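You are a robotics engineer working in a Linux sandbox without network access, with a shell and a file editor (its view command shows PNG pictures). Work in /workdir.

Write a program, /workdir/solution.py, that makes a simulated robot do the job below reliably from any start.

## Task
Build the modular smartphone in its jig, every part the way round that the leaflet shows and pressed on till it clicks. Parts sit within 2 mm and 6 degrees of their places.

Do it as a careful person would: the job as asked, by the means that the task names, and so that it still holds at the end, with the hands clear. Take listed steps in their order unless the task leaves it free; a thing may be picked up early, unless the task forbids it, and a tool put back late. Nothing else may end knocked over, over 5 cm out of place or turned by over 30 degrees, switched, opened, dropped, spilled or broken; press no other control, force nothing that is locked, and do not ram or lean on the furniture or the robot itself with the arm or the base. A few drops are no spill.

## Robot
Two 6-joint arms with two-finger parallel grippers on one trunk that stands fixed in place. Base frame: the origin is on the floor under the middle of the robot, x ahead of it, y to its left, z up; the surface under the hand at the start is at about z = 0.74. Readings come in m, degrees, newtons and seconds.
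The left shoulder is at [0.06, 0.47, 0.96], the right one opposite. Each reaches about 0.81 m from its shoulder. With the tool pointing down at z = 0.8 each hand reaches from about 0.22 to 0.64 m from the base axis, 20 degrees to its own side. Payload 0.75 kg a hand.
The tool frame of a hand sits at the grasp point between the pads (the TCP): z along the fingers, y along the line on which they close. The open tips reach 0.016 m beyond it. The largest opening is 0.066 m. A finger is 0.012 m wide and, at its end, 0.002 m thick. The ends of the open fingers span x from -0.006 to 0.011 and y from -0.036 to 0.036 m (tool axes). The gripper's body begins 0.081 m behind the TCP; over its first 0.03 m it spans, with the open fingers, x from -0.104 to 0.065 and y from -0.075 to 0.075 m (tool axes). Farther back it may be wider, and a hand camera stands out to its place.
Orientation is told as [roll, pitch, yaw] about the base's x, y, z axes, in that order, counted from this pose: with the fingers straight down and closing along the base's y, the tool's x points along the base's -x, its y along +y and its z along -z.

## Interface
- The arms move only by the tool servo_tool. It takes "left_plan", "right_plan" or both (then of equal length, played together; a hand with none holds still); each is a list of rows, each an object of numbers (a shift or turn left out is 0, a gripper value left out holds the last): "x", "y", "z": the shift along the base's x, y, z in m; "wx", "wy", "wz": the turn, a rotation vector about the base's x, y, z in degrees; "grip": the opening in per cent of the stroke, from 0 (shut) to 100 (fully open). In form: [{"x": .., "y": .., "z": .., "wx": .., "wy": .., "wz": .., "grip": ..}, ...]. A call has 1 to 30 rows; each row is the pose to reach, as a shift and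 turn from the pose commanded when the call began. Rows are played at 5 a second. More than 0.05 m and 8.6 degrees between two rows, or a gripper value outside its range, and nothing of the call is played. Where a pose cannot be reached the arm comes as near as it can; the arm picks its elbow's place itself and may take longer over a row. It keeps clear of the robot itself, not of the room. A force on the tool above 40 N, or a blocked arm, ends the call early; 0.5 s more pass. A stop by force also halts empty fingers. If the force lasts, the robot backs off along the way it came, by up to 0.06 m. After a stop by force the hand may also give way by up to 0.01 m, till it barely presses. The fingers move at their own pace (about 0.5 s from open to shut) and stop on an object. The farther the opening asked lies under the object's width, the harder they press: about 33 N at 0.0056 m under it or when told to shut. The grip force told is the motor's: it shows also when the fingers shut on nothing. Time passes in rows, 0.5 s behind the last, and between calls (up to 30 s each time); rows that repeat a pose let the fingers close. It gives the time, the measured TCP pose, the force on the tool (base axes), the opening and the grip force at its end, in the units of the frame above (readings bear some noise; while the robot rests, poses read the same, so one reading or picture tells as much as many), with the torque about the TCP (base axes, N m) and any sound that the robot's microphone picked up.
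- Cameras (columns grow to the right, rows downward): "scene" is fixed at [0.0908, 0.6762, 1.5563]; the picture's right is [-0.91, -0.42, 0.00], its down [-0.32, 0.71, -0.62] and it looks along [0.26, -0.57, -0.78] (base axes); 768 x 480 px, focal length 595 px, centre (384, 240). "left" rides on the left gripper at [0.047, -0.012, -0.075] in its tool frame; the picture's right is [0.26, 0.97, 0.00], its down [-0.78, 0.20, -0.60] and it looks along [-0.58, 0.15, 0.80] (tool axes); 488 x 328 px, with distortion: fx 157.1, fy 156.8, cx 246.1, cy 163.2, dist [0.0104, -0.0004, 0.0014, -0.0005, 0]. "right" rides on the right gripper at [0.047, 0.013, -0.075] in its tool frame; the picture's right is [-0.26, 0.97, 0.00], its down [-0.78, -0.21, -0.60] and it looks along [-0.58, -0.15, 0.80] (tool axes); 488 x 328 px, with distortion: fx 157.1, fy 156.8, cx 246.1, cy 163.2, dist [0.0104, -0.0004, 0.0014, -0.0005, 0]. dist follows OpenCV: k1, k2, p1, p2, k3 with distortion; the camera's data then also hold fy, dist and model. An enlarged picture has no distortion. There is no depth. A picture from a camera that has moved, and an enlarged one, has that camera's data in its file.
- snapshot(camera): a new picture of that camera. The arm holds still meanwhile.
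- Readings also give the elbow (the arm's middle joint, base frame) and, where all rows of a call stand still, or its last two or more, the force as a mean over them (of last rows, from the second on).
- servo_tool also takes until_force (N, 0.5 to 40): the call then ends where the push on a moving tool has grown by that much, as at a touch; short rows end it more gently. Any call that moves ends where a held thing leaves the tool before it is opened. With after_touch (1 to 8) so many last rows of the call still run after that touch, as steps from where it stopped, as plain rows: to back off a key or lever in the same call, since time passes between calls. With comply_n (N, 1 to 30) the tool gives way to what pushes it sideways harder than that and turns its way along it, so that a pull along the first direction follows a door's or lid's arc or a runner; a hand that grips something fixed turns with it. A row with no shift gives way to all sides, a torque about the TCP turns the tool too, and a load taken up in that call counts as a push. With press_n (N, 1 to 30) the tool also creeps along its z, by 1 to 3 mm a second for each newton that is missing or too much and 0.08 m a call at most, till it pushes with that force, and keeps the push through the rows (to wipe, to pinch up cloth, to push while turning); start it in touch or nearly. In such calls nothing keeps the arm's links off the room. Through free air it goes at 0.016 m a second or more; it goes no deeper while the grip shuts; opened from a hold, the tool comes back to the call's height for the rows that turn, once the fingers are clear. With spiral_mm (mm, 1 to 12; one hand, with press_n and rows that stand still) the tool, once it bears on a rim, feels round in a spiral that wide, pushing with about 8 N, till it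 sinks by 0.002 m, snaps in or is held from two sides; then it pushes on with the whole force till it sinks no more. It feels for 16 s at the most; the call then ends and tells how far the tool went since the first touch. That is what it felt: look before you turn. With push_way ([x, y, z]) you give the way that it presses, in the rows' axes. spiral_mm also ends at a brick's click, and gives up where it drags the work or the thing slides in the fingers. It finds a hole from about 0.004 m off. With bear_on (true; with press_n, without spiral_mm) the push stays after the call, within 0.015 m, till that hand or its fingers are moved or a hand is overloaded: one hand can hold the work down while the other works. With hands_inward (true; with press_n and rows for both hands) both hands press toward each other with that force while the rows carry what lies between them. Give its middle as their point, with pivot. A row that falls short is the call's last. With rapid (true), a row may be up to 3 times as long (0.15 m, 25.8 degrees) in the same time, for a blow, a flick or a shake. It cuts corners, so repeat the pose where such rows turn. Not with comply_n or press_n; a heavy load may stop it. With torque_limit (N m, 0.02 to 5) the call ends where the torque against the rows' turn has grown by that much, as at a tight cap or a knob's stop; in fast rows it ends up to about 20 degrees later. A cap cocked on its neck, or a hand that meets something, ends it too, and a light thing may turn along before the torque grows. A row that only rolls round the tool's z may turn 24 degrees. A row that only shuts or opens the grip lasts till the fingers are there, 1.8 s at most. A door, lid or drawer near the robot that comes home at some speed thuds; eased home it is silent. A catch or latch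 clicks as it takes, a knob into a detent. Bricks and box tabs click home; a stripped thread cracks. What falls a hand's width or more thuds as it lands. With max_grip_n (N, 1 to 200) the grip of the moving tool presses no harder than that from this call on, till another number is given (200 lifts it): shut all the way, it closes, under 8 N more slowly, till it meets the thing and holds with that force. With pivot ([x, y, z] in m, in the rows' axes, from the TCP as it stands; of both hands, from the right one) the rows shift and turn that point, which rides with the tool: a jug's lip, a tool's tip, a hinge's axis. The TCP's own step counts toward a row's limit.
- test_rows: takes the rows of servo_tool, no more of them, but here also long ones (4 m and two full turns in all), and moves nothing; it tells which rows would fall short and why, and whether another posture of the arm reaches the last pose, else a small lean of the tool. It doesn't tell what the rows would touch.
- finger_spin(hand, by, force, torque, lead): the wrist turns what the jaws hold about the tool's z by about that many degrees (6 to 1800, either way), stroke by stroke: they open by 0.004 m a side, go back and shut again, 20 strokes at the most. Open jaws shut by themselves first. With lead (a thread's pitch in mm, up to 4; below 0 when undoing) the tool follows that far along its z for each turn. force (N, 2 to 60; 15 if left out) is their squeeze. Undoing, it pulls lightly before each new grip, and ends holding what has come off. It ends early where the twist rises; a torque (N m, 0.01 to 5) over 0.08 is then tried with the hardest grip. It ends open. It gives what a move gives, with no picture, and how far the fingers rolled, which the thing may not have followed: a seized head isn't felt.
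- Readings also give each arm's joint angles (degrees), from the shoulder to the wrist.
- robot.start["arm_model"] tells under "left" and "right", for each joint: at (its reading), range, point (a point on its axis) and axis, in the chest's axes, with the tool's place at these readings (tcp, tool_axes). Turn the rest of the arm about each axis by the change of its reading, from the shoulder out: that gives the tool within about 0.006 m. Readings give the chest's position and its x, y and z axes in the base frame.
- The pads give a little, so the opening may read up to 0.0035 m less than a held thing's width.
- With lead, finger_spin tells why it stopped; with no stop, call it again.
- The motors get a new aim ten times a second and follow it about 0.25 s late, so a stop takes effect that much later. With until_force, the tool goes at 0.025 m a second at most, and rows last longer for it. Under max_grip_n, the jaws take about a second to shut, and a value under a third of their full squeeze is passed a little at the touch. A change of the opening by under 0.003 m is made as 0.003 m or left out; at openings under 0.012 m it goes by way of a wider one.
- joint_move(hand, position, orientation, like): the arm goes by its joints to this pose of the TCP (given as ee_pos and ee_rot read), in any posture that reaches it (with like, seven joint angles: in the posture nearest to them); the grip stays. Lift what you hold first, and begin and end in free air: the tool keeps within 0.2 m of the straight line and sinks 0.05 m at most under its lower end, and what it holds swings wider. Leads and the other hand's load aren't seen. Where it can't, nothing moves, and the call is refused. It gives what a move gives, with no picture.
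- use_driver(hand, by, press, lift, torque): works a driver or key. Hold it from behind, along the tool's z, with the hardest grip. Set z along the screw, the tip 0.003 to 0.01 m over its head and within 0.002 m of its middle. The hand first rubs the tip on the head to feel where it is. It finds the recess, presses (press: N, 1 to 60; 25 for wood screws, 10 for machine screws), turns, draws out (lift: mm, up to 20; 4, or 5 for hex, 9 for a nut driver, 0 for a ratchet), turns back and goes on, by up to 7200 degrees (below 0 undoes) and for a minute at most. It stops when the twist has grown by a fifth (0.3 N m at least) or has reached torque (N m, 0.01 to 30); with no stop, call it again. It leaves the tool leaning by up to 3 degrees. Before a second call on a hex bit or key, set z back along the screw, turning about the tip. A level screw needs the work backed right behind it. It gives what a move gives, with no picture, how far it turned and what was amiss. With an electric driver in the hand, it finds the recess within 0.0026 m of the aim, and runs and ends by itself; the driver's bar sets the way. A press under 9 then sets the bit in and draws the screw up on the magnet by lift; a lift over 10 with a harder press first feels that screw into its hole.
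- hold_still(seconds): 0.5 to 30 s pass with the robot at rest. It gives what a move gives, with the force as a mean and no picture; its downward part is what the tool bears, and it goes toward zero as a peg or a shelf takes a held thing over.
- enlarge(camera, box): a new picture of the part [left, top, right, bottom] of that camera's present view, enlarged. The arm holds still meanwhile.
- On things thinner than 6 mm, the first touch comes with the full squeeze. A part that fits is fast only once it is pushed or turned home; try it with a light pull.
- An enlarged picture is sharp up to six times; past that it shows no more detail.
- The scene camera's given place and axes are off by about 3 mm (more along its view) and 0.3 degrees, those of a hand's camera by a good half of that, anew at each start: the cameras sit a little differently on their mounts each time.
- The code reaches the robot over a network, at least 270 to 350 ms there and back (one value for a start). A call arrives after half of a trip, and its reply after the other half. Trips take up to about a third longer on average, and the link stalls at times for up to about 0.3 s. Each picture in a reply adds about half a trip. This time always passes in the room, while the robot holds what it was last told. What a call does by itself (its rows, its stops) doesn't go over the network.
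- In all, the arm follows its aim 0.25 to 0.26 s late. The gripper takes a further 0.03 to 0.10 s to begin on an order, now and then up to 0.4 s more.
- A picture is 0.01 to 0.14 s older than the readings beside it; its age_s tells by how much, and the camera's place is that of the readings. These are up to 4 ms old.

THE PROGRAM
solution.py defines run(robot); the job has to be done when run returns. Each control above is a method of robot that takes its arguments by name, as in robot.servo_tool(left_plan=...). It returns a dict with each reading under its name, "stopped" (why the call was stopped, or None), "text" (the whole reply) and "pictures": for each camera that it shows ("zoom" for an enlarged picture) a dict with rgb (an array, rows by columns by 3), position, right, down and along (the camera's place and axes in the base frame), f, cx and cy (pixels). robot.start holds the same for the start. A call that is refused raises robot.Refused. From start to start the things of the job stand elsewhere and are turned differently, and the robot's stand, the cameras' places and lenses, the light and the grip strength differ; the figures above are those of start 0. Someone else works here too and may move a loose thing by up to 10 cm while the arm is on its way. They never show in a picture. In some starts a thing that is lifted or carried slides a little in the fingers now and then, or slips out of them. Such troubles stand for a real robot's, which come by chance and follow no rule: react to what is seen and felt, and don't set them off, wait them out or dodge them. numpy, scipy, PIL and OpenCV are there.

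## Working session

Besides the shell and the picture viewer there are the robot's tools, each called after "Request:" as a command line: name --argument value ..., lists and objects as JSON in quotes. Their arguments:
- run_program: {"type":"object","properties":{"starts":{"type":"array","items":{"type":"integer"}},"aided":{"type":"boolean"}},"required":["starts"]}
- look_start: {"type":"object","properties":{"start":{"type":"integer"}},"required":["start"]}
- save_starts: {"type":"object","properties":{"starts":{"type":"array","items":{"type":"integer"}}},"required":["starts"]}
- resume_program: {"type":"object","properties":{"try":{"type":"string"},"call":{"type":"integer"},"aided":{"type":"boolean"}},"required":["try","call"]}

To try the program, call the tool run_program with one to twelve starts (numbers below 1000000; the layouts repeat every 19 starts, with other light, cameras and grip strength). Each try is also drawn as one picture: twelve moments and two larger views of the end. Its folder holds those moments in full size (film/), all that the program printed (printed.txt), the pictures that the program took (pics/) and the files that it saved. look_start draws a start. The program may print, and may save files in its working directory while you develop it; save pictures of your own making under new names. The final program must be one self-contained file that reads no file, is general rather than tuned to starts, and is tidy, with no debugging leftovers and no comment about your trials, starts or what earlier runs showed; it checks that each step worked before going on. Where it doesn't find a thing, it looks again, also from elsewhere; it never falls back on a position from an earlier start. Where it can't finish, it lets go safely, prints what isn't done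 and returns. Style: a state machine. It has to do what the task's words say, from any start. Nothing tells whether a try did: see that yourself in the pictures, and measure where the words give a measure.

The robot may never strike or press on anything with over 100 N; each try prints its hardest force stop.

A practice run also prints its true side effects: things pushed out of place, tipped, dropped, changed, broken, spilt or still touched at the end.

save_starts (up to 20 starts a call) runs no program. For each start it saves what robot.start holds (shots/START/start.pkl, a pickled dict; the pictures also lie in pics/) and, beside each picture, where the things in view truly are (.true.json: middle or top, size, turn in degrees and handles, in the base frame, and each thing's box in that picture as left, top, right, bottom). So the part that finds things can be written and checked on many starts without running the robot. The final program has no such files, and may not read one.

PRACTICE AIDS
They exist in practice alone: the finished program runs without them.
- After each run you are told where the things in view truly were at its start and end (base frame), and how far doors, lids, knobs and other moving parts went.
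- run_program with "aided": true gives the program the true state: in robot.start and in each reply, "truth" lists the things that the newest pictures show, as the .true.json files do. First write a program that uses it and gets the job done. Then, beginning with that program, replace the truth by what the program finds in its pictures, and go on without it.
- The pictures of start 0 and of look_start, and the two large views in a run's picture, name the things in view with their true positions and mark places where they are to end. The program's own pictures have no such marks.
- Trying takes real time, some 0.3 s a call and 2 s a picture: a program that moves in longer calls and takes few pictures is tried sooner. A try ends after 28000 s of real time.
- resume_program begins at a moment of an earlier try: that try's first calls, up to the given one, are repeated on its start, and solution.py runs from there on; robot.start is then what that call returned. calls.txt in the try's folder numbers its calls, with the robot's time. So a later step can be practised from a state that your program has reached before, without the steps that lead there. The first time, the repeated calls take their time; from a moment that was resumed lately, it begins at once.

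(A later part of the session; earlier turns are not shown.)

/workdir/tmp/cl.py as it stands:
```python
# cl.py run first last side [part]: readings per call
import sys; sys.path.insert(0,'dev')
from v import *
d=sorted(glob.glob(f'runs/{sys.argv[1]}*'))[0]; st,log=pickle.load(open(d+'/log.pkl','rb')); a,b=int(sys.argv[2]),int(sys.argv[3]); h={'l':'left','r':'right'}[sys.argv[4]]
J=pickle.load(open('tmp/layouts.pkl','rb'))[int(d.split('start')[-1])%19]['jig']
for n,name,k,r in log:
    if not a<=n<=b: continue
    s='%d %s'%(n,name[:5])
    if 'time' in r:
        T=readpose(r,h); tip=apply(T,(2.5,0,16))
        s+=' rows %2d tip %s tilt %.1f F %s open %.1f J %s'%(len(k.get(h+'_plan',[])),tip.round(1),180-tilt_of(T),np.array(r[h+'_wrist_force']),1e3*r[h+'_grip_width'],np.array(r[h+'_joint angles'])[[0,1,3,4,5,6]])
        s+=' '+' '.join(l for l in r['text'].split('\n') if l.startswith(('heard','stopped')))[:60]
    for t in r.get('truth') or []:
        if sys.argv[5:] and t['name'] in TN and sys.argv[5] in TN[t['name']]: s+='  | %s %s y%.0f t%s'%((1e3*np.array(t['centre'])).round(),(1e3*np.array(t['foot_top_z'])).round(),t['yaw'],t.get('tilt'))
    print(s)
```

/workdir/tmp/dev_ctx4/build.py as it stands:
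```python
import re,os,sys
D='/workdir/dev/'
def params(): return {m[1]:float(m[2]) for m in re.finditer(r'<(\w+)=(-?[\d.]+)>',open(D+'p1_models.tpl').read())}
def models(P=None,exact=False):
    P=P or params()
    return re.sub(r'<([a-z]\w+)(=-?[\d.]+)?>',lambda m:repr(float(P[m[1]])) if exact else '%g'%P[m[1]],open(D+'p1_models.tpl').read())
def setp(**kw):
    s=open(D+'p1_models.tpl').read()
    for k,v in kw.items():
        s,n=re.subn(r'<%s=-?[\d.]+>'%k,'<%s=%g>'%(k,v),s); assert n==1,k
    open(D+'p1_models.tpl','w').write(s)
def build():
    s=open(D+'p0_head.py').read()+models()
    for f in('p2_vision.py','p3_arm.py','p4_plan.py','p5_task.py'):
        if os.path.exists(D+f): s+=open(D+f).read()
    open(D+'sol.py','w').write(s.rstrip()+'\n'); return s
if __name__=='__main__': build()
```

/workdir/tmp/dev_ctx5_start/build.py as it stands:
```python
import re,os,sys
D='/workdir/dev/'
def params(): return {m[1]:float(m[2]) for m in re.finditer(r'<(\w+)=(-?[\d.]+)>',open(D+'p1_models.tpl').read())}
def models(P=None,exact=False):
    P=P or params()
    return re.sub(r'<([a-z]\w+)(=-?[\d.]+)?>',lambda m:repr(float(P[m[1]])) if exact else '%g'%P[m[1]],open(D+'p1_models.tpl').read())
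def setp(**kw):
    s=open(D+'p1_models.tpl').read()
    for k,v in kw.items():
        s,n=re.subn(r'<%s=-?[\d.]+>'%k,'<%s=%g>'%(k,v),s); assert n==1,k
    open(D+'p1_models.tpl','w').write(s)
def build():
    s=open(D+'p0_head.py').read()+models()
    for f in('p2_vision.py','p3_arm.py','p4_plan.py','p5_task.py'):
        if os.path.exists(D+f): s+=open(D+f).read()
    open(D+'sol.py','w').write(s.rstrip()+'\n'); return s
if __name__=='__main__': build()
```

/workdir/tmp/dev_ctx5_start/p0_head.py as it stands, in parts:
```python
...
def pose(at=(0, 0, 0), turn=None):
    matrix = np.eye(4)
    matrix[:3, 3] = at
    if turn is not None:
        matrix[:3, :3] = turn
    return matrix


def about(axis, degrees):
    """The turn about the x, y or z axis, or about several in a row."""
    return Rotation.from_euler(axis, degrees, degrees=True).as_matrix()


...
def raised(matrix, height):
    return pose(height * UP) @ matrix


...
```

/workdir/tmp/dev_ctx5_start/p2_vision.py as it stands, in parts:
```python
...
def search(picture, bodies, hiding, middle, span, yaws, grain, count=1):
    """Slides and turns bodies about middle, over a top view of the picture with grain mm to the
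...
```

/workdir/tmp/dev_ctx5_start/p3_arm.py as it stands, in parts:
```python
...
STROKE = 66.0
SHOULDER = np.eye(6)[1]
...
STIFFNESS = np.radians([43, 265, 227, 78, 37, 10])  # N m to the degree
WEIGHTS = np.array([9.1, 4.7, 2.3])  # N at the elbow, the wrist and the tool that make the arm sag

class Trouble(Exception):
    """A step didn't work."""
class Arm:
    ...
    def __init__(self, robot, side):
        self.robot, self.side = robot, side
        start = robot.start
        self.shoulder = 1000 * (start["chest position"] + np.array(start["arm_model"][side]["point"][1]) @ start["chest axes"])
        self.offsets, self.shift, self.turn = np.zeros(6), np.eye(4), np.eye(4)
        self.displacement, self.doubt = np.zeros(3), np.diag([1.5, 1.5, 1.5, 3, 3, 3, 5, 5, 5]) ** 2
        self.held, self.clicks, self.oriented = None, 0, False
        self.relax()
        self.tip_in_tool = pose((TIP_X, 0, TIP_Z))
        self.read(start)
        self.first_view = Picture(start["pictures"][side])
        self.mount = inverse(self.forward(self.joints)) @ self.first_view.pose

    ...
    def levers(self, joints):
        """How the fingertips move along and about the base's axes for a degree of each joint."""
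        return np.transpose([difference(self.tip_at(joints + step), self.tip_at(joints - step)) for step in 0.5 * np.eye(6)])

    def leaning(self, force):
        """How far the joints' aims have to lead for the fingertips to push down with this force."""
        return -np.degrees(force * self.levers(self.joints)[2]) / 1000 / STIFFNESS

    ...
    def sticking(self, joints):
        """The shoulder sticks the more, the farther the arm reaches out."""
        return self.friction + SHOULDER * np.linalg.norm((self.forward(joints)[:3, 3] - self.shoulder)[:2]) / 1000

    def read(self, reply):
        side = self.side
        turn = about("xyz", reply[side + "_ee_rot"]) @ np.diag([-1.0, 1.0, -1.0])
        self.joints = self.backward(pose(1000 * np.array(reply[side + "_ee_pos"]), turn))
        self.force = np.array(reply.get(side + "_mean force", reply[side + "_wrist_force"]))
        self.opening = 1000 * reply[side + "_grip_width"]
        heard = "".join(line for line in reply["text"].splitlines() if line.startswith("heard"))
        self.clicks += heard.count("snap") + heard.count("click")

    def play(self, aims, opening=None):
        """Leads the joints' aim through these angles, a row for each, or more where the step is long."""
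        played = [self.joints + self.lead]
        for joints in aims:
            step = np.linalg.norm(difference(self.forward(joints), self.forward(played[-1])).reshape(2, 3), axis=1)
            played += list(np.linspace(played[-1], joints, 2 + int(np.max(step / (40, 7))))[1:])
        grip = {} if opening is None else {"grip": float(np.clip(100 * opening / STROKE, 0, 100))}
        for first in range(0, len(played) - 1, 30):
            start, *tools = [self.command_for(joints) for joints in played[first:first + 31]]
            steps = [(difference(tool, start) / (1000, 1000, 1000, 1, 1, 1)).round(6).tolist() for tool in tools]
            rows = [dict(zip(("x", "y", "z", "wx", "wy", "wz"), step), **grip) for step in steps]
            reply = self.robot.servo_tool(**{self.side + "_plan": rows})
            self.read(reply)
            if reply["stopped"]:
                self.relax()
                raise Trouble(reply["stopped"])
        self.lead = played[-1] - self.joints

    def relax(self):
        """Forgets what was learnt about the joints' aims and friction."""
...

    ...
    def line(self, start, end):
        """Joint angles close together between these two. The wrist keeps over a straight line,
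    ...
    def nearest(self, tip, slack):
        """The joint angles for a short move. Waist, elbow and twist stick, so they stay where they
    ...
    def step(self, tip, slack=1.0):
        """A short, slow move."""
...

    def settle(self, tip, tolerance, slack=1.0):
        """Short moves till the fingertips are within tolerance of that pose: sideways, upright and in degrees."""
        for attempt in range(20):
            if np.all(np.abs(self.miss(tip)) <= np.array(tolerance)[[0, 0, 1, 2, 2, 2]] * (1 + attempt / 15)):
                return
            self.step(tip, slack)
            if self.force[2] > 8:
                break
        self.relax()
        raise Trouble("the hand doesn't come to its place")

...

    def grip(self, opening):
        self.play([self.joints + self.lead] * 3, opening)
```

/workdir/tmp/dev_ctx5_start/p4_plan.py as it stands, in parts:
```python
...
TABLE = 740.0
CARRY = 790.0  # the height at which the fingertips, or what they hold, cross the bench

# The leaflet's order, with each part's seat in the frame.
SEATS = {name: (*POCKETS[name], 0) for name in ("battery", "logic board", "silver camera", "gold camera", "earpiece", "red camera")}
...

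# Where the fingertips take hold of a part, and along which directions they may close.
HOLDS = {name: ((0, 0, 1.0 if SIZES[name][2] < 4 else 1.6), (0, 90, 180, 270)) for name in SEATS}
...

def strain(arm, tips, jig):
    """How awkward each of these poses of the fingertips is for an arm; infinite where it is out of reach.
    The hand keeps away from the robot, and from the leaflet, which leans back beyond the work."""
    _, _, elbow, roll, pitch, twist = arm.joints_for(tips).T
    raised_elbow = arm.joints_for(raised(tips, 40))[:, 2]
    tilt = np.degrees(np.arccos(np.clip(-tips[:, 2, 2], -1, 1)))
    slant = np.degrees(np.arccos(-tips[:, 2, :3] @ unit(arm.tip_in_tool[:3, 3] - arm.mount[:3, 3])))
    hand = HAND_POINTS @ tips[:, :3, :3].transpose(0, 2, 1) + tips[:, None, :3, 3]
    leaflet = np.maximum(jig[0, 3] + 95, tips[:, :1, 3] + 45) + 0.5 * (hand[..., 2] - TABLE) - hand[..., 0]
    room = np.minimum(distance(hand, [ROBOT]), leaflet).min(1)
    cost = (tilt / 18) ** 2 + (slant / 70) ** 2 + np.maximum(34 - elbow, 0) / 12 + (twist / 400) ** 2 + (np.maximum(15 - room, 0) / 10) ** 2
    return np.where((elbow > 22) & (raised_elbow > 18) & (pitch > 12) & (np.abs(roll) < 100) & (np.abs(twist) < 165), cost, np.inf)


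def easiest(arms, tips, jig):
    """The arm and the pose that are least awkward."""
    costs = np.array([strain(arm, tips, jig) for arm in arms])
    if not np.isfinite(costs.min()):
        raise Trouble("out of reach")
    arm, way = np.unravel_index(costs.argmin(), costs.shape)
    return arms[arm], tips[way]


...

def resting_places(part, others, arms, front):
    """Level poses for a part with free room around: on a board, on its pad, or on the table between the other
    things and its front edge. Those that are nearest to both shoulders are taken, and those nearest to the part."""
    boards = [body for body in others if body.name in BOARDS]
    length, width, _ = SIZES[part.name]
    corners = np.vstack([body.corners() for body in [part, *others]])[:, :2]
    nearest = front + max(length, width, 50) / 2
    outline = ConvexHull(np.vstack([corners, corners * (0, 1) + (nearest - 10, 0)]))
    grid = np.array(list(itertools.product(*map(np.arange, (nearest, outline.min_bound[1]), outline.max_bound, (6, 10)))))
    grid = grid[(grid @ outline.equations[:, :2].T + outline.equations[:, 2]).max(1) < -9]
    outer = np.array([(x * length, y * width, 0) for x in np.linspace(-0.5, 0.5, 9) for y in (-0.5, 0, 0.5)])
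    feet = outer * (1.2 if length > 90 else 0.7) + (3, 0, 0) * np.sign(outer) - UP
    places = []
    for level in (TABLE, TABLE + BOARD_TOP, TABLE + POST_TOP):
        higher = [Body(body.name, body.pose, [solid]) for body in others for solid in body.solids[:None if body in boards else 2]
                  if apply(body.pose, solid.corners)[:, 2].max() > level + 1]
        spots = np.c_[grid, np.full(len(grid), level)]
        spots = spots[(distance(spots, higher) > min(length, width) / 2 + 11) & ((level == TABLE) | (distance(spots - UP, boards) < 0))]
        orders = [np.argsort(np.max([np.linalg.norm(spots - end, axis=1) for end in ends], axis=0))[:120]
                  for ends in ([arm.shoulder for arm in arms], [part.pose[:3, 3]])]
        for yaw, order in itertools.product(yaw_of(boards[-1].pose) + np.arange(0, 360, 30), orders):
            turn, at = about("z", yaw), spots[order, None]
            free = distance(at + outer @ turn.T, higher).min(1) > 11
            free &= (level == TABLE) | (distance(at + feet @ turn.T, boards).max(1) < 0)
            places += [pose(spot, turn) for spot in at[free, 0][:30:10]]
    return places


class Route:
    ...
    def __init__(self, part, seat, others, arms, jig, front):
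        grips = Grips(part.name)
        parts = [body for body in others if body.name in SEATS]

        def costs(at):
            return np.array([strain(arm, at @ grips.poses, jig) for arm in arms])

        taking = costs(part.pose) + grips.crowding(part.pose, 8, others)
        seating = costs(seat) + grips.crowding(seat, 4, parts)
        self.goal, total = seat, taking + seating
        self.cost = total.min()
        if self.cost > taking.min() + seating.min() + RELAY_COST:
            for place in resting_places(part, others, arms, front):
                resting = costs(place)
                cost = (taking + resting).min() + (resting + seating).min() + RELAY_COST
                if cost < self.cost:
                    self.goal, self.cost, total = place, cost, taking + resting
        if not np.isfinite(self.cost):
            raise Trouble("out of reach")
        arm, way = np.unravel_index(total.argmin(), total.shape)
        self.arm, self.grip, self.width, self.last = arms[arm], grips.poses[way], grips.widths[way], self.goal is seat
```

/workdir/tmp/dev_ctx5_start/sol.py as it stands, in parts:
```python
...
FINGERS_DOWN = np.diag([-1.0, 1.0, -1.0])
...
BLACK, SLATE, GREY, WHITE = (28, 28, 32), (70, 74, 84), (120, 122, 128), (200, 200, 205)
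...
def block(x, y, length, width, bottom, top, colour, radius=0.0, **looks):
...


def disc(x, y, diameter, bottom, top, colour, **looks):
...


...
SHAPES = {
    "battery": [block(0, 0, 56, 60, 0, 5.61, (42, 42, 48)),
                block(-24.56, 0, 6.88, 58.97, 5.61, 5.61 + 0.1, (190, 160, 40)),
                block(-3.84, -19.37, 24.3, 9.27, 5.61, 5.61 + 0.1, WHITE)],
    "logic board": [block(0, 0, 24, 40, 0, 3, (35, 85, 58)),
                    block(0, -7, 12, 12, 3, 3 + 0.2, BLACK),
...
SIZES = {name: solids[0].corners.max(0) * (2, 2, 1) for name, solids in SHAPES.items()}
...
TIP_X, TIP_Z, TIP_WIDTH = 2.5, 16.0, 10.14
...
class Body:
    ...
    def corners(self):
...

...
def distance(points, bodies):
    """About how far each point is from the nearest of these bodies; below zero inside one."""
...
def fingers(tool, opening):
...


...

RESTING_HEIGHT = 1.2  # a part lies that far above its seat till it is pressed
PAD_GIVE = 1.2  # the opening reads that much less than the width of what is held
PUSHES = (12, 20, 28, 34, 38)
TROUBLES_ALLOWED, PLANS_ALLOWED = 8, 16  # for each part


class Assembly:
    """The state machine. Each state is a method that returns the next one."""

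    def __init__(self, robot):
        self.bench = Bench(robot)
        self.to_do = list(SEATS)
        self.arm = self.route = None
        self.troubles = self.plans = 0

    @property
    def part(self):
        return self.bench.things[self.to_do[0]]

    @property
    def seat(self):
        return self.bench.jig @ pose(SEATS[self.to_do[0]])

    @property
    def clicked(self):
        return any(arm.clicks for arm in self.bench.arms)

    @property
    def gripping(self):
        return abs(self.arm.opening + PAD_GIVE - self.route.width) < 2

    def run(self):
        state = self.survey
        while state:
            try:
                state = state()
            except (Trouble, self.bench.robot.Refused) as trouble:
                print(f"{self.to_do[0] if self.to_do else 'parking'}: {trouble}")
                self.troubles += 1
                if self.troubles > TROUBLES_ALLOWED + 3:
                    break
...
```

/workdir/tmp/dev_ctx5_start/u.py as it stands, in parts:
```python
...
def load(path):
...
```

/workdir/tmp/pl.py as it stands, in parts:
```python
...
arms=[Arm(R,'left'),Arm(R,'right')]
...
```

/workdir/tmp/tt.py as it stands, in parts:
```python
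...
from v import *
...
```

Request:
run_program --starts '[18]' --aided true

```text
start 18: the program ran to its end; ended at 57 s after 162 calls; force stops 0; side effects: none; picture: runs/026_start18/film.png
truly, at the start (base frame, m): slim black battery middle [0.551, -0.051, 0.743], turned -120.0 degrees; green logic board middle [0.381, 0.415, 0.754], turned -89.0 degrees; blue socket board middle [0.246, 0.407, 0.755], turned -89.0 degrees; large silver camera middle [0.313, 0.058, 0.755], turned -85.0 degrees; gold camera middle [0.314, 0.473, 0.755], turned -89.0 degrees; small red camera middle [0.318, -0.002, 0.755], turned -85.0 degrees; grey earpiece middle [0.311, 0.413, 0.754], turned -89.0 degrees; black speaker box middle [0.402, -0.05, 0.755], turned -85.0 degrees; white card reader middle [0.313, 0.533, 0.754], turned -89.0 degrees; purple headphone module middle [0.328, -0.061, 0.755], turned -85.0 degrees; copper vibration module middle [0.384, 0.475, 0.754], turned -89.0 degrees; chip shield middle [0.383, 0.535, 0.754], turned -89.0 degrees; amber flex strip middle [0.255, -0.007, 0.755], turned -85.0 degrees; orange back shell middle [0.224, 0.236, 0.751], turned 76.0 degrees; black lens bezel middle [0.243, 0.506, 0.754], turned -89.0 degrees; module board middle [0.333, -0.001, 0.746], turned -85.0 degrees
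truly, at the end (base frame, m): slim black battery middle [0.551, -0.051, 0.743], turned -120.0 degrees; green logic board middle [0.381, 0.415, 0.754], turned -89.0 degrees; blue socket board middle [0.246, 0.407, 0.755], turned -89.0 degrees; large silver camera middle [0.313, 0.058, 0.755], turned -85.0 degrees; gold camera middle [0.314, 0.473, 0.755], turned -89.0 degrees; small red camera middle [0.318, -0.002, 0.755], turned -85.0 degrees; grey earpiece middle [0.311, 0.413, 0.754], turned -89.0 degrees; black speaker box middle [0.402, -0.05, 0.755], turned -85.0 degrees; white card reader middle [0.313, 0.533, 0.754], turned -89.0 degrees; purple headphone module middle [0.328, -0.061, 0.755], turned -85.0 degrees; copper vibration module middle [0.384, 0.475, 0.754], turned -89.0 degrees; chip shield middle [0.383, 0.535, 0.754], turned -89.0 degrees; amber flex strip middle [0.255, -0.007, 0.755], turned -85.0 degrees; orange back shell middle [0.224, 0.236, 0.751], turned 76.0 degrees; black lens bezel middle [0.243, 0.506, 0.754], turned -89.0 degrees; module board middle [0.333, -0.001, 0.746], turned -85.0 degrees
ic board', 'centre': [0.381, 0.415, 0.754], 'size': [0.024, 0.04, 0.005], 'yaw': -89.0, 'tilt': 0, 'foot_top_z': [0.752, 0.757]}, {'name': 'blue socket board', 'centre': [0.246, 0.407, 0.755], 'size': [0.015, 0.028, 0.006], 'yaw': -89.0, 'tilt': 0, 'foot_top_z': [0.752, 0.758]}, {'name': 'large silver camera', 'centre': [0.313, 0.058, 0.755], 'size': [0.015, 0.015, 0.007], 'yaw': -85.0, 'tilt': 0, 'foot_top_z': [0.752, 0.759]}, {'name': 'gold camera', 'centre': [0.314, 0.473, 0.755], 'size': [0.012, 0.012, 0.006], 'yaw': -89.0, 'tilt': 0, 'foot_top_z': [0.752, 0.758]}, {'name': 'small red camera', 'centre': [0.318, -0.002, 0.755], 'size': [0.009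, 0.009, 0.006], 'yaw': -85.0, 'tilt': 0, 'foot_top_z': [0.752, 0.758]}, {'name': 'grey earpiece', 'centre': [0.311, 0.413, 0.754], 'size': [0.008, 0.016, 0.005], 'yaw': -89.0, 'tilt': 0, 'foot_top_z': [0.752, 0.757]}, {'name': 'black speaker box', 'centre': [0.402, -0.05, 0.755], 'size': [0.018, 0.028, 0.006], 'yaw': -85.0, 'tilt': 0, 'foot_top_z': [0.752, 0.757]}, {'name': 'white card reader', 'centre': [0.313, 0.533, 0.754], 'size': [0.018, 0.02, 0.004], 'yaw': -89.0, 'tilt': 0, 'foot_top_z': [0.752, 0.756]}, {'name': 'purple headphone module', 'centre': [0.328, -0.061, 0.755], 'size': [0.014, 0.008, 0.006], 'yaw': -85.0, 'tilt': 0, 'foot_top_z': [0.752, 0.757]}, {'name': 'copper vibration module', 'centre': [0.384, 0.475, 0.754], 'size': [0.011, 0.011, 0.004], 'yaw': -89.0, 'tilt': 0, 'foot_top_z': [0.752, 0.756]}, {'name': 'chip shield', 'centre': [0.383, 0.535, 0.754], 'size': [0.018, 0.022, 0.004], 'yaw': -89.0, 'tilt': 0, 'foot_top_z': [0.752, 0.756]}, {'name': 'amber flex strip', 'centre': [0.255, -0.007, 0.755], 'size': [0.107, 0.007, 0.006], 'yaw': -85.0, 'tilt': 0, 'foot_top_z': [0.752, 0.758]}, {'name': 'orange back shell', 'centre': [0.224, 0.236, 0.751], 'size': [0.152, 0.072, 0.022], 'yaw': 76.0, 'tilt': 0, 'foot_top_z': [0.74, 0.762]}, {'name': 'black lens bezel', 'centre': [0.243, 0.506, 0.754], 'size': [0.04, 0.02, 0.004], 'yaw': -89.0, 'tilt': 0, 'foot_top_z': [0.752, 0.756]}, {'name': 'module board', 'centre': [0.333, -0.001, 0.746], 'size': [0.2, 0.23, 0.012], 'yaw': -85.0, 'tilt': 0, 'foot_top_z': [0.74, 0.752]}], 'pictures': {}} left hand would fall short: row 1, 2, 3, 4, 5, 6, 7, 8, 9, 10, 11, 12, 13, 14, 15, 16, 17, 18, 19, 20, 21, 22, 23, 24, 25, 26, 27, 28, 29, 30 (row 1: the arm would meet the other arm; short by 0.101 m and 0.0 degrees; no clear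 posture reaches the last pose from here)
```

```bash
cd /workdir && python - <<'E'
import pickle,re,collections
out=pickle.load(open('runs/026_start18/out.pkl','rb'))
T={}
for y,z,turn,tilt,r in out:
    t=r['text']; m=re.search(r'row (\d+)',t)
    why=re.search(r'\(row \d+: ([^;]*)',t)
    T[y,z,tilt,turn]=('%d%s'%(330-5*(int(m[1])-1),{'the arm would meet the robot\'s body':'b','the arm would meet the other arm':'o'}.get(why[1],'?')) if m else 'ok')
    if why and T[y,z,tilt,turn][-1]=='?': print(why[1][:80],end='|')
print()
for y in(150,300):
  for z in(750,790):
    for tilt in(-24,0,24): print(y,z,'%3d'%tilt,' '.join('%5s'%T[y,z,tilt,t] for t in range(-120,121,30)))
E
```

```text
joint 6 at its end (1 is at the shoulder)|joint 6 at its end (1 is at the shoulder)|joint 6 at its end (1 is at the shoulder)|joint 6 at its end (1 is at the shoulder)|joint 6 at its end (1 is at the shoulder)|joint 6 at its end (1 is at the shoulder)|
150 750 -24  225b  250b  265b  265b  270b  255b  265b  250b  280?
150 750   0  235b  235b  240b  225b  225b  225b  240b  235b  255?
150 750  24  270b  250b  225b  200b    ok  200b  225b  250b  270b
150 790 -24  220b  230b  245b  245b  220b  245b  245b  230b  280?
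150 790   0  230b  225b  230b  215b  190b  215b  225b  225b  260?
150 790  24  245b  230b  220b  200b    ok  200b  220b  230b  245b
300 750 -24  225b  250b  265b  265b  270b  255b  265b  250b  225b
300 750   0  235b  235b  240b  225b  220b  225b  240b  235b  235b
300 750  24  270b  250b  225b  200b    ok  200b  225b  250b  270b
300 790 -24  220b  230b  245b  245b  220b  245b  245b  230b  220b
300 790   0  230b  225b  230b  215b  190b  215b  225b  225b  230b
300 790  24  245b  230b  220b  200b    ok  200b  220b  230b  255b
```

```bash
cd /workdir && cat > tmp/ko.py <<'E'
import sys; sys.path.insert(0,'dev')
from v import *
import re
from scipy.optimize import least_squares
out=pickle.load(open('runs/026_start18/out.pkl','rb'))
D=[]
for y,z,turn,tilt,r in out:
    t=r['text']; m=re.search(r'row (\d+)',t)
    if y==300 and m and "robot's body" in t: D.append((330-5*(int(m[1])-1)+2.5,z,turn,tilt))
tips=np.array([pose((x,300,z),about('z',turn)@FINGERS_DOWN@about('y',tilt))@pose((2.5,0,0)) for x,z,turn,tilt in D])
def room(p):
    X,Z=p[:2]; P=p[2:].reshape(-1,3); P=np.vstack([P,P*(1,-1,1)]); P=np.vstack([P]+[P*s for s in (.8,.6)])
    h=P@tips[:,:3,:3].transpose(0,2,1)+tips[:,None,:3,3]
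    return np.maximum(h[...,0]-X,h[...,2]-Z).min(1)
P0=np.array([(-106, 25, -97), (-37, 75, -97), (33, 75, -97), (63, 35, -85)],float)
for X,Z in((180,840),(170,860),(165,860),(160,870)): r=room(np.r_[X,Z,P0.ravel()]); print(X,Z,r.mean().round(1),r.std().round(1),r.min().round(1),r.max().round(1))
p0=np.r_[165,860,P0.ravel()]
s=least_squares(lambda p:np.r_[room(p),.1*(p-p0)],p0,diff_step=.02); print(s.x[:2],s.x[2:].reshape(-1,3)); print(room(s.x).round())
E
python tmp/ko.py; ls runs/025_start18/film | head -3; python -c "
import json;d=json.load(open('shots/18/pics/000_scene.json'));print(d)" | cut -c1-400
```

```text
180 840 -1.1 8.4 -21.8 12.2
170 860 -1.8 9.5 -23.5 12.6
165 860 1.5 8.7 -19.0 13.1
160 870 2.9 9.3 -29.0 18.1
[177.89 853.28] [[-101.46    6.77  -92.72]
 [ -21.06   69.23  -81.33]
 [  20.78   66.46  -79.35]
 [  47.69   15.83 -104.34]]
[ -2. -10.  10.   5. -10.   5.   5.  -5.  -2.   5.  -4.   1.   6.   1.  -5.  -4.   1.   5.  -5.  -2.   5. -10.   5.  -2. -10.  10.   3.   2.  -0.  -0.   0.  -1.  -0.   0.   3.  -0.   0.   5.  -9.
  -1.  -0.   0.   5.  -0.   0.   3.  -0.   0.  -1.   3.   2.   3.]
00_0s.png
01_46s.png
02_102s.png
{'position': [0.0759, 0.2088, 1.7878], 'right': [-0.0461, -0.9989, 0.0], 'down': [-0.9588, 0.0442, -0.2805], 'along': [0.2802, -0.0129, -0.9599], 'f': 638.6, 'cx': 384.0, 'cy': 240.0, 'age_s': 0.062}
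```

View /workdir/runs/026_start18/film.png

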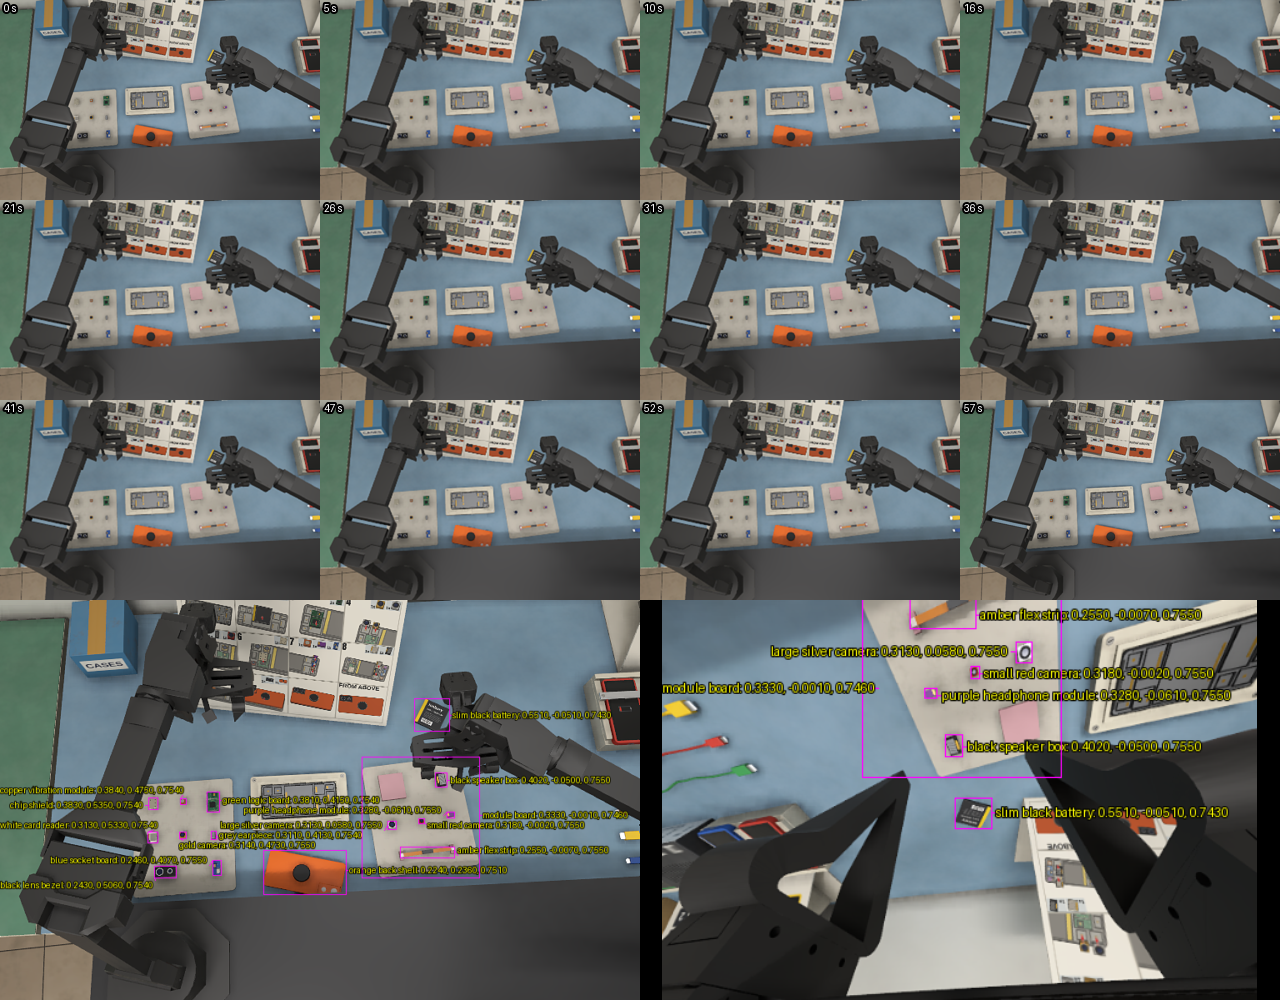

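```bash
cd /workdir && python - <<'E'
import pickle,numpy as np,sys
sys.path.insert(0,'dev')
st,log=pickle.load(open('runs/025_start18/log.pkl','rb'))
for n,name,k,r in log:
    if 565<=n<=571 or 586<=n<=591:
        if name=='servo_tool':
            rows=k['left_plan']; print(n,len(rows),{a:round(b,4) for a,b in rows[-1].items()},r['left_ee_pos'],r['left_ee_rot'],r['left_wrist_force'],[l[60:200] for l in r['text'].split('\n') if 'reach' in l or 'blocked' in l])
LL=pickle.load(open('tmp/layouts.pkl','rb'))
for s in LL:
    print(s,'jig',LL[s]['jig'][:2,3].round(),[(n[:6],int(p[0,3])) for n,p in LL[s].items() if p[0,3]<270 and 'board'!=n[-5:] or p[0,3]<270 and n[:4] in('sock','logi')])
E
```

```text
565 24 {'x': -0.1583, 'y': 0.0091, 'z': -0.0052, 'wx': 5.4688, 'wy': -4.0434, 'wz': -104.0057, 'grip': 64.2424} [0.2219, 0.2286, 0.8043] [3.1, -0.1, -133.8] [-0.3, 1.3, -1.1] []
567 13 {'x': -0.0016, 'y': 0.0011, 'z': -0.0217, 'wx': 0.0998, 'wy': 0.2267, 'wz': -0.3548} [0.2218, 0.2288, 0.8043] [3.0, 0.0, -133.9] [0.6, -0.7, -0.5] ["w 2 (row 2: the arm would meet the robot's body; short by 0.004 m and 0.0 degrees)"]
568 13 {'x': -0.002, 'y': 0.0022, 'z': -0.016, 'wx': 0.4986, 'wy': 0.4211, 'wz': -0.2342} [0.2187, 0.2339, 0.8041] [1.3, 0.5, -134.1] [0.1, -0.3, -1.5] ["w 3 (row 3: the arm would meet the robot's body; short by 0.006 m and 0.0 degrees)"]
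569 13 {'x': -0.0005, 'y': -0.0002, 'z': -0.0155, 'wx': -0.202, 'wy': 0.0182, 'wz': -0.0307} [0.2187, 0.2338, 0.8041] [1.3, 0.5, -134.1] [1.4, -1.3, -1.2] ["w 1 (row 1: the arm would meet the robot's body; short by 0.008 m and 2.0 degrees)"]
570 13 {'x': -0.0004, 'y': -0.0003, 'z': -0.0171, 'wx': -0.2844, 'wy': -0.0161, 'wz': -0.0301} [0.2186, 0.2338, 0.8042] [1.3, 0.5, -134.1] [1.0, -1.4, -1.7] ["w 1 (row 1: the arm would meet the robot's body; short by 0.007 m and 2.0 degrees)"]
571 13 {'x': -0.0001, 'y': -0.0003, 'z': -0.0172, 'wx': -0.4676, 'wy': 0.1919, 'wz': -0.0376} [0.2186, 0.2339, 0.8042] [1.3, 0.5, -134.1] [0.7, -1.7, -2.1] ["w 1 (row 1: the arm would meet the robot's body; short by 0.007 m and 2.0 degrees)"]
586 14 {'x': -0.0001, 'y': -0.0006, 'z': -0.0178, 'wx': -0.2157, 'wy': -0.0001, 'wz': -0.033} [0.2183, 0.2342, 0.8048] [1.4, 0.4, -134.1] [0.5, -0.9, -1.4] ["w 1 (row 1: the arm would meet the robot's body; short by 0.008 m and 2.0 degrees)"]
587 3 {'x': 0.0, 'y': 0.0, 'z': 0.0, 'wx': 0.0, 'wy': 0.0, 'wz': 0.0, 'grip': 73.0303} [0.2176, 0.2351, 0.8047] [1.0, 0.6, -134.2] [-1.3, 0.3, -1.2] []
588 5 {'x': -0.0007, 'y': 0.0009, 'z': 0.0017, 'wx': 0.3644, 'wy': 0.107, 'wz': -0.0857} [0.2171, 0.2359, 0.8064] [0.8, 0.6, -134.2] [1.3, -1.2, -1.3] []
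589 22 {'x': 0.0062, 'y': -0.0111, 'z': 0.0178, 'wx': -4.7948, 'wy': 3.0407, 'wz': 103.716, 'grip': 100.0} [0.2217, 0.235, 0.8111] [1.4, 0.6, -128.6] [0.1, 0.5, -0.2] ["he robot's body); the commanded pose is now the measured one"]
590 3 {'x': 0.0, 'y': 0.0, 'z': 0.0, 'wx': 0.0, 'wy': 0.0, 'wz': 0.0, 'grip': 100.0} [0.2216, 0.235, 0.811] [1.4, 0.6, -128.6] [0.5, 0.2, 0.0] []
591 5 {'x': -0.0001, 'y': -0.0, 'z': -0.0001, 'wx': -0.0, 'wy': 0.0003, 'wz': -0.0} [0.2215, 0.235, 0.811] [1.3, 0.6, -128.6] [0.3, -0.3, 0.2] []
0 jig [473. 140.] []
1 jig [473. 240.] []
2 jig [373. 240.] [('socket', 229), ('flex s', 219), ('back s', 237)]
3 jig [423. 140.] [('flex s', 260)]
4 jig [473. 190.] []
5 jig [423. 240.] [('flex s', 260), ('back s', 250)]
6 jig [423.  40.] [('socket', 264)]
7 jig [473.  40.] []
8 jig [523.  40.] []
9 jig [423. 140.] []
10 jig [423. 240.] [('flex s', 259)]
11 jig [473. 190.] []
12 jig [423. 140.] []
13 jig [423.  40.] [('back s', 267)]
14 jig [473.  90.] []
15 jig [373. 140.] [('socket', 247), ('back s', 235), ('lens b', 242)]
16 jig [473. 240.] []
17 jig [423.  90.] [('back s', 266)]
18 jig [373. 240.] [('socket', 245), ('flex s', 255), ('back s', 224), ('lens b', 243)]
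```

```bash
cd /workdir && cat >> tmp/ko.py <<'E'
print('----')
low=np.array([d[1]==750 for d in D])
for P,X,Z in((P0,180,860),(P0,175,862),(np.array([(-104,20,-97),(-35,70,-85),(30,70,-85),(50,25,-90)],float),175,860),(np.array([(-104,15,-95),(-25,68,-80),(22,68,-80),(50,20,-95)],float),178,858)):
    r=room(np.r_[X,Z,P.ravel()]); print(X,Z,r[low].round(),r[~low].round())
print([d[2:] for d in D if d[1]==750])
E
python tmp/ko.py | sed -n '/----/,$p'
```

```text
----
180 860 [ -7. -13.  -8.  -3. -13.  -2. -13. -13.  -7. -12. -25.  -9.  -2. -23. -22. -25.  -9. -13. -13.  -7.  -3. -13.  -2.  -7. -13.  -8.] [  6.   4. -21.  -8.   2.  -8. -11.   2.   5. -19.  -8.  -2. -29. -19. -19.  -8.  -2. -11.  -3.   5.  -8.   2.  -8.   6.   4. -11.]
175 862 [ -8. -15.  -3.   2. -12.   2.  -8. -15.  -9.  -7. -22.  -8.   3. -18. -17. -22.  -8.  -8. -15.  -9.   2. -12.   2.  -8. -15.  -3.] [ 10.   6. -16.  -3.   6.  -2.  -8.   6.  10. -21.  -4.   3. -28. -21. -21.  -4.   3.  -8.   2.  10.  -3.   6.  -2.  10.   6.  -6.]
175 860 [ -6. -14.   5.   7.  -8.   8.  -0.  -9.  -6.   2. -11.  -3.  13.  -5.  -8. -11.  -3.  -0.  -9.  -6.   7.  -8.   8.  -6. -14.   5.] [  2.  -2. -11.  -6.  -2.  -6.  -6.  -2.   3.  -9.  -2.   3. -21. -15.  -9.  -2.   3.  -6.  -2.   3.  -6.  -2.  -6.   2.  -2.  -6.]
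178 858 [ -3. -11.   9.   6.  -8.   6.   3.  -7.  -4.   5.  -6.  -1.   8.  -8.  -5.  -6.  -1.   3.  -7.  -4.   6.  -8.   6.  -3. -11.   9.] [  2.  -1.  -9.  -5.  -4.  -4.  -5.  -3.   1.  -5.  -4.   4. -16. -11.  -5.  -4.   4.  -5.  -4.   1.  -5.  -4.  -4.   2.  -1.  -4.]
[(-120, -24), (-120, 0), (-120, 24), (-90, -24), (-90, 0), (-90, 24), (-60, -24), (-60, 0), (-60, 24), (-30, -24), (-30, 0), (-30, 24), (0, -24), (0, 0), (30, -24), (30, 0), (30, 24), (60, -24), (60, 0), (60, 24), (90, -24), (90, 0), (90, 24), (120, -24), (120, 0), (120, 24)]
```

```bash
cd /workdir && python tmp/cl.py 025_start8 994 1002 r vib | cut -c1-230; python tmp/cl.py 025_start8 294 303 l gold | cut -c1-230;  python tmp/tt.py 025_start14 red | head -8
```

```text
994 enlar  | [499. -23. 762.] [759. 764.] y-178 t0
995 servo rows  9 tip [499.2 -13.2 775. ] tilt 14.7 F [ 0.5  2.4 -0.4] open 0.0 J [  47.8   59.7   45.1   -5.4   61.3 -157.2]   | [499. -23. 762.] [759. 764.] y-178 t0
996 servo rows  6 tip [500.  -12.8 775.9] tilt 14.3 F [3.  3.7 0. ] open 0.0 J [  47.8   60.5   43.3   -5.4   62.8 -157.4]   | [499. -23. 762.] [759. 764.] y-178 t0
997 servo rows  6 tip [497.9 -14.5 771. ] tilt 13.2 F [1.6 1.8 0. ] open 0.0 J [  47.8   61.4   42.2   -5.4   64.1 -157.5]   | [499. -23. 762.] [759. 764.] y-178 t0
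998 servo rows 11 tip [498.4 -13.9 766. ] tilt 13.0 F [5.7 6.2 2.1] open 0.0 J [  47.9   62.5   41.1   -5.4   64.5 -157.7]   | [499. -22. 762.] [759. 764.] y-179 t3
999 servo rows  6 tip [498.  -13.7 764.9] tilt 13.0 F [-0.1  0.2 11.5] open 0.0 J [  47.9   62.5   41.3   -5.4   64.2 -157.8]   | [499. -23. 761.] [758. 764.] y-180 t9
1000 servo rows  6 tip [498.1 -13.6 764.6] tilt 13.1 F [ 6.8  6.1 20.1] open 0.0 J [  47.9   62.5   41.4   -5.4   64.1 -157.9]   | [499. -23. 761.] [758. 764.] y-180 t8
1001 servo rows  6 tip [491.  -13.8 764.1] tilt 11.6 F [-4.7 -3.   2.1] open 0.0 J [  48.3   62.6   40.9   -5.2   65.9 -158.2] stopped in row 6 (right hand): the force on the tool passed   | [500. -23. 762.] [759. 765.] y179 t8
1002 servo rows  3 tip [491.6 -11.5 764.7] tilt 12.0 F [2.2 2.2 1.8] open 6.1 J [  48.3   62.6   40.8   -4.9   65.5 -158.2]   | [500. -23. 762.] [759. 765.] y179 t6
294 servo rows 10 tip [543.9  78.9 772.9] tilt 13.0 F [-4.6  3.3 -0.4] open 0.0 J [ 36.9  58.5  47.6   6.3  62.1 156.3]   | [545.  82. 763.] [759. 766.] y-90 t0
295 servo rows 11 tip [544.6  78.4 768.6] tilt 13.3 F [-3.6  2.   2. ] open 0.0 J [ 36.9  59.   47.7   6.3  61.3 156.3]   | [545.  82. 763.] [759. 766.] y-90 t4
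296 servo rows  6 tip [544.4  78.7 767.8] tilt 13.2 F [ 1.5  0.1 11.5] open 0.0 J [ 36.9  59.   47.6   6.4  61.4 156.3]   | [545.  82. 762.] [758. 767.] y-90 t9
297 servo rows  6 tip [544.6  78.6 767.5] tilt 13.3 F [ 7.8 -4.8 19. ] open 0.0 J [ 36.9  59.1  47.6   6.4  61.3 156.2]   | [545.  82. 762.] [758. 766.] y-90 t7
298 servo rows  6 tip [544.4  78.8 767.3] tilt 13.2 F [ 3.4 -2.6 25.7] open 0.0 J [ 36.9  59.1  47.6   6.5  61.4 156.2]   | [545.  82. 762.] [758. 766.] y-90 t8
299 servo rows  6 tip [544.3  78.7 767.1] tilt 13.2 F [ 3.1 -3.4 29.1] open 0.0 J [ 36.9  59.1  47.6   6.5  61.5 156.2]   | [545.  82. 762.] [758. 766.] y-90 t8
300 servo rows  6 tip [544.3  78.8 767. ] tilt 13.1 F [ 4.4 -3.3 31.8] open 0.0 J [ 36.9  59.2  47.5   6.5  61.6 156.2]   | [545.  82. 762.] [758. 766.] y-90 t8
301 servo rows  5 tip [544.8  77.7 769. ] tilt 13.5 F [ 1.1 -1.3 -0.5] open 0.0 J [ 36.9  59.   47.4   6.7  61.4 156.2]   | [545.  82. 763.] [759. 766.] y-91 t0
302 servo rows  9 tip [544.9  77.9 777. ] tilt 13.7 F [ 5.5 -3.4 -1.5] open 0.0 J [ 36.9  58.1  47.8   6.7  61.8 156.2]   | [545.  82. 763.] [759. 766.] y-91 t0
303 servo rows  3 tip [544.   78.2 776.8] tilt 13.6 F [ 3.2 -2.5 -1. ] open 6.1 J [ 36.9  58.1  47.8   6.7  62.1 156.2]   | [545.  82. 763.] [759. 766.] y-91 t0
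1 red camera [341. -59.  -5.   1.   7.] {'tilt': 0}
280 red camera [340. -58.  -5.   1.   6.] 
281 red camera [341. -58.   7.  13.   6.] 
283 red camera [ 182. -174.    7.   13.   37.] 
285 red camera [ 179. -173.   -8.   -1.   36.] 
286 red camera [ 181. -174.   -9.   -3.   36.] 
288 red camera [ 182. -172.  -17.  -11.   37.] 
295 red camera [ 123. -169.  -17.  -11.   42.] 
```

```bash
cd /workdir && grep -l "out of reach" runs/02[345]*/log.pkl; python - <<'E'
import re
def sub(f,a,b,n=1):
    s=open(f).read(); assert s.count(a)>=1,(f,a); assert n==0 or s.count(a)==n,(f,a,s.count(a)); open(f,'w').write(s.replace(a,b))
f='dev/p3_arm.py'
sub(f,'''        self.held, self.clicks, self.oriented = None, 0, False
''','''        self.held, self.oriented = None, False
        self.clicks, self.pops = 0, []  # how often a catch was heard to take, and where the hand was when one let go
        self.keep_off = 15.0  # from the robot and the leaflet
''')
sub(f,'''        heard = "".join(line for line in reply["text"].splitlines() if line.startswith("heard"))
        self.clicks += heard.count("snap") + heard.count("click")
''','''        self.squeezing = reply[side + "_grasp_force"] > 3 and self.opening > 2
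        heard = "".join(line for line in reply["text"].splitlines() if line.startswith("heard"))
        self.clicks += heard.count("snap") + heard.count("click")
        self.pops += [self.tip[:3, 3]] * heard.count("pop")
''')
sub(f,'''            if reply["stopped"]:
                self.relax()
                raise Trouble(reply["stopped"])
''','''            self.keep_off += 5 * ("robot's body" in reply["text"])
            if reply["stopped"] or "out of reach" in reply["text"]:
                self.relax()
                raise Trouble(reply["stopped"] or "the arm falls short")
''')
s=open(f).read(); i=s.index('    def settle('); j=s.index('    def grip(')
s=s[:i]+'''    def settle(self, tip, tolerance, touch=0.0):
        """Short moves till the fingertips are within tolerance of that pose: sideways, upright and in degrees.
        It will also do if they bear on something up to touch mm above it."""
        for attempt in range(20):
            miss, allowed = self.miss(tip), np.array(tolerance)[[0, 0, 1, 2, 2, 2]] * (1 + attempt / 15)
            if np.all(np.abs(miss) <= allowed):
                return
            if self.force[2] > 5 and 0 < miss[2] < touch and np.all(np.abs(np.delete(miss / allowed, 2)) < 2):
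                return self.relax()
            if self.force[2] > 8 and attempt:
                break
            self.step(tip)
        self.relax()
        raise Trouble("the hand doesn't come to its place")

    def land(self, tip, slack):
        """Sinks from a little above, by the shoulder alone, till the fingertips or what they hold bear at about
        that pose, and eases off."""
        joints = self.nearest(tip, slack)
        lead = np.clip((joints - self.joints) / 0.08, -1, 1) * self.sticking(joints) * (1 - SHOULDER)
        sinking = SHOULDER * self.sticking(joints)
        poised = np.where(SHOULDER, self.joints, joints)
        beyond = joints - SHOULDER * OVERSHOOT / self.levers(joints)[2, 1]
        self.play([poised + lead] * 2 + list(np.linspace(poised, beyond, 6) + sinking) + [beyond + sinking, joints, joints])

    def press(self, forces):
        """Pushes down with one force after the other till something clicks or the fingertips slide, and eases off."""
        joints, start, clicks, lean = self.joints, self.tip, self.clicks, self.leaning(1.0)
        poised = joints + SHOULDER * self.sticking(joints)
        for low, high in zip([0, *forces], forces):
            self.play([poised + force * lean for force in [*np.linspace(low, high, 4), high, high]])
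            if self.clicks > clicks or self.force[2] > 31 or np.hypot(*self.miss(start)[:2]) > 1.8:
                break
        self.play([poised + share * high * lean for share in (0.6, 0.3, 0)] + [self.joints] * 2)

'''+s[j:]
s=s.replace('''WEIGHTS = np.array''','''OVERSHOOT = 2.5  # how far a landing aims beyond its end
WEIGHTS = np.array''')
open(f,'w').write(s)

f='dev/p4_plan.py'
s=open(f).read(); i=s.index('# Where the fingertips take hold'); j=s.index('def strain(')
s=s[:i]+'''RESTING_HEIGHT = 1.2  # a part lies that far above its seat till it is pressed
# These parts look the same when turned by so many degrees.
SYMMETRY = {"silver camera": 90, "gold camera": 90, "red camera": 90, "vibration module": 90,
            "earpiece": 180, "chip shield": 180, "flex strip": 180}

# Where the fingertips take hold of a part, how they are turned, the width that they close on,
# and a cost for holds that are less sure.
HOLDS = {name: [((0, 0, 2.2 if name == "battery" else 1.0 if SIZES[name][2] < 4 else 1.6), turn, SIZES[name][across], 0)
                for turn, across in ((0, 1), (90, 0))] for name in SEATS}
HOLDS.update({"socket board": [((0, 0, 1.0), 0, 28, 0), ((0, -8.5, 1.0), 90, 14, 3)],
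              "flex strip": [((0, 0, 2.6), 0, 7.1, 0), ((0, 0, 3.2), 90, 22, 3)],
              "back shell": [((6, 0, 16), turn, 33.4, 0) for turn in range(0, 180, 30)]})
SPARES = {9: 0.0, 6: 0.4, 4: 1.2}  # how much wider than a part the fingers may open to take it, and at what cost
# Where a part is pressed.
PRESS_POINTS = {name: (0, 0, SHAPES[name][-1].corners[:, 2].max()) for name in SEATS}
PRESS_POINTS.update({"flex strip": (0, 0, 5.2), "back shell": (6, 0, 22)})

TILTS = np.arange(-40, 41, 4)
RELAY_COST = 2.5
HAND_POINTS = np.array([(x, side * y, z) for x, y, z in ((-106, 25, -97), (-37, 75, -97), (33, 75, -97), (63, 35, -85)) for side in (-1, 1)], float)
ROBOT = Body("robot", np.eye(4), [block(0, 0, 360, 1300, 800, 860, BLACK, vague=True),
                                  *[disc(60, y, 160, 860, 1000, BLACK, vague=True) for y in (-470, 470)]])


def leaning_tip(point, turn, tilt, shift):
    """A pose of the fingertips, tilted about the line on which they close. Their lower corner is at the
    height of point, and their middle is moved by shift so that this corner comes nearer to it."""
    lift = TIP_WIDTH / 2 * abs(np.sin(np.radians(tilt)))
    return pose(point, about("z", turn) @ FINGERS_DOWN) @ pose((np.sign(tilt) * shift, 0, -lift), about("y", tilt))


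def crowding(tips, openings, obstacles):
    """A cost for how near the fingers come to other things, at each of these poses and openings."""
    outline = np.array([(x * (5 + 0.25 * up), side * (out + 0.45 * up), -up, 1)
                        for x in (-1, 0, 1) for side in (-1, 1) for out, up in ((0.1, 0), (2, 0), (2, 2), (2, 5), (2, 12))])
    points = outline + openings[:, None, None] / 2 * np.sign(outline) * (0, 1, 0, 0)
    near = [body for body in obstacles if distance(tips[0, :3, 3], [body]) < 70]
    return 0.4 * np.maximum(1 - distance((points @ tips.transpose(0, 2, 1))[..., :3], near).min(1), 0) ** 2


class Grips:
    """The ways to hold a part: the poses of the fingertips in the part's axes, and the widths that they close on."""

    def __init__(self, name):
        ways = [(leaning_tip(point, turn + half, tilt, min(abs(tilt) / 6, 2.5)), width, cost + max(width + 9 - STROKE, 0))
                for point, turn, width, cost in HOLDS[name] for half in (0, 180) for tilt in TILTS]
        self.poses, self.widths, self.costs = map(np.array, zip(*ways))


'''+s[j:]
s=s.replace("(np.maximum(15 - room, 0) / 10) ** 2","(np.maximum(arm.keep_off - room, 0) / 6) ** 2")
s=s.replace('''def easiest(arms, tips, jig):
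    """The arm and the pose that are least awkward."""
    costs = np.array([strain(arm, tips, jig) for arm in arms])''','''def easiest(arms, tips, jig, extra=0.0):
    """The arm and the pose that are least awkward, with an extra cost for each pose."""
    costs = np.array([strain(arm, tips, jig) for arm in arms]) + extra''')
s=s.replace('''def resting_places(''','''def pressing_pose(name, seat, others, arms, jig):
    """The arm and the pose for pressing a part with the shut fingers. The push has to go through the part's
    middle, so fingers that lean bear on it with their lower corner. Upright ones keep it level."""
    ways = list(itertools.product(range(0, 360, 30), TILTS))
    tips = seat @ np.array([leaning_tip(PRESS_POINTS[name], turn, tilt, TIP_WIDTH / 2 * np.cos(np.radians(tilt))) for turn, tilt in ways])
    arm, tip = easiest(arms, tips, jig, 2 * crowding(tips, np.zeros(len(tips)), others) + [1.0 * (tilt != 0) for _, tilt in ways])
    return arm, raised(tip, RESTING_HEIGHT)


def resting_places(''')
s=s.replace('''        taking = costs(part.pose) + grips.crowding(part.pose, 8, others)
        seating = costs(seat) + grips.crowding(seat, 4, parts)
''','''        opened = np.array([crowding(part.pose @ grips.poses, grips.widths + spare - 1, others) + cost for spare, cost in SPARES.items()])
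        taking = costs(part.pose) + opened.min(0) + grips.costs
        seating = costs(seat) + crowding(seat @ grips.poses, grips.widths + 4, parts) + grips.costs
''')
s=s.replace('''        self.arm, self.grip, self.width, self.last = arms[arm], grips.poses[way], grips.widths[way], self.goal is seat
''','''        self.arm, self.grip, self.width, self.last = arms[arm], grips.poses[way], grips.widths[way], self.goal is seat
        self.spare = list(SPARES)[opened[:, way].argmin()]
''')
s=s.replace('''CARRY = 790.0  # the height at which the fingertips, or what they hold, cross the bench
''','''CARRY = 790.0  # the height at which the fingertips, or what they hold, cross the bench
CLEAR = 270.0  # and how far they then stay ahead of the robot
''')
open(f,'w').write(s)
E
python dev/build.py; python tmp/pl.py 2 8 15 17 18 7
```

```text
runs/025_start18/log.pkl
   battery  logic bo silver c gold cam earpiece red came chip shi vibratio headphon socket b card rea speaker  flex str back she lens bez
 2 L0x  L0y  L0x  L0x  L0x  L0y  L0y  L0x  L0x  L16y!11 L0y  L8y  L12x(319,7,4)L0y L12x L0x  3s
 8 R0x(317,-85,0)L16x L8y  R0x(312,32,0)L8x L12x L4y  R0x(312,22,0)L0y L4y  L0y(312,22,0)R16y R28x L0y(312,32,0)R20y L40y!10 R24y R0y(343,-107,0)L20y L16y L12x 9s
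15 R8x(413,-51,12)L12x L0y  L4x  L0x  L0y  L16y L0x  L0x  R16y L12x L0y  R16y L12y L12x L8x  3s
17 R20x(217,-60,0)L20x!10 L0y  R0x(350,-50,0)L4x L0x  L0y  R0y(278,-90,4)L8y L0y  L0y  R16y L0y  L0y  R12y R0y(339,0,0)L0y L4x  L0x  5s
18 R16y(395,50,12)L0x!8 L0y  L0x  L0x  L0y  L0y  L0x  L0x  L4y  L12x L0y  L12y R4x(277,-9,4)L0y L12x L8x  4s
 7 R0x(279,-16,0)L8x L0y  R0y(298,-6,0)L0x L4x  L0y  R0y(298,-6,0)L0y L0x  L16y R16y L20y L20y R12y R0y(287,-36,0)L8y L8y  L0x  5s
```

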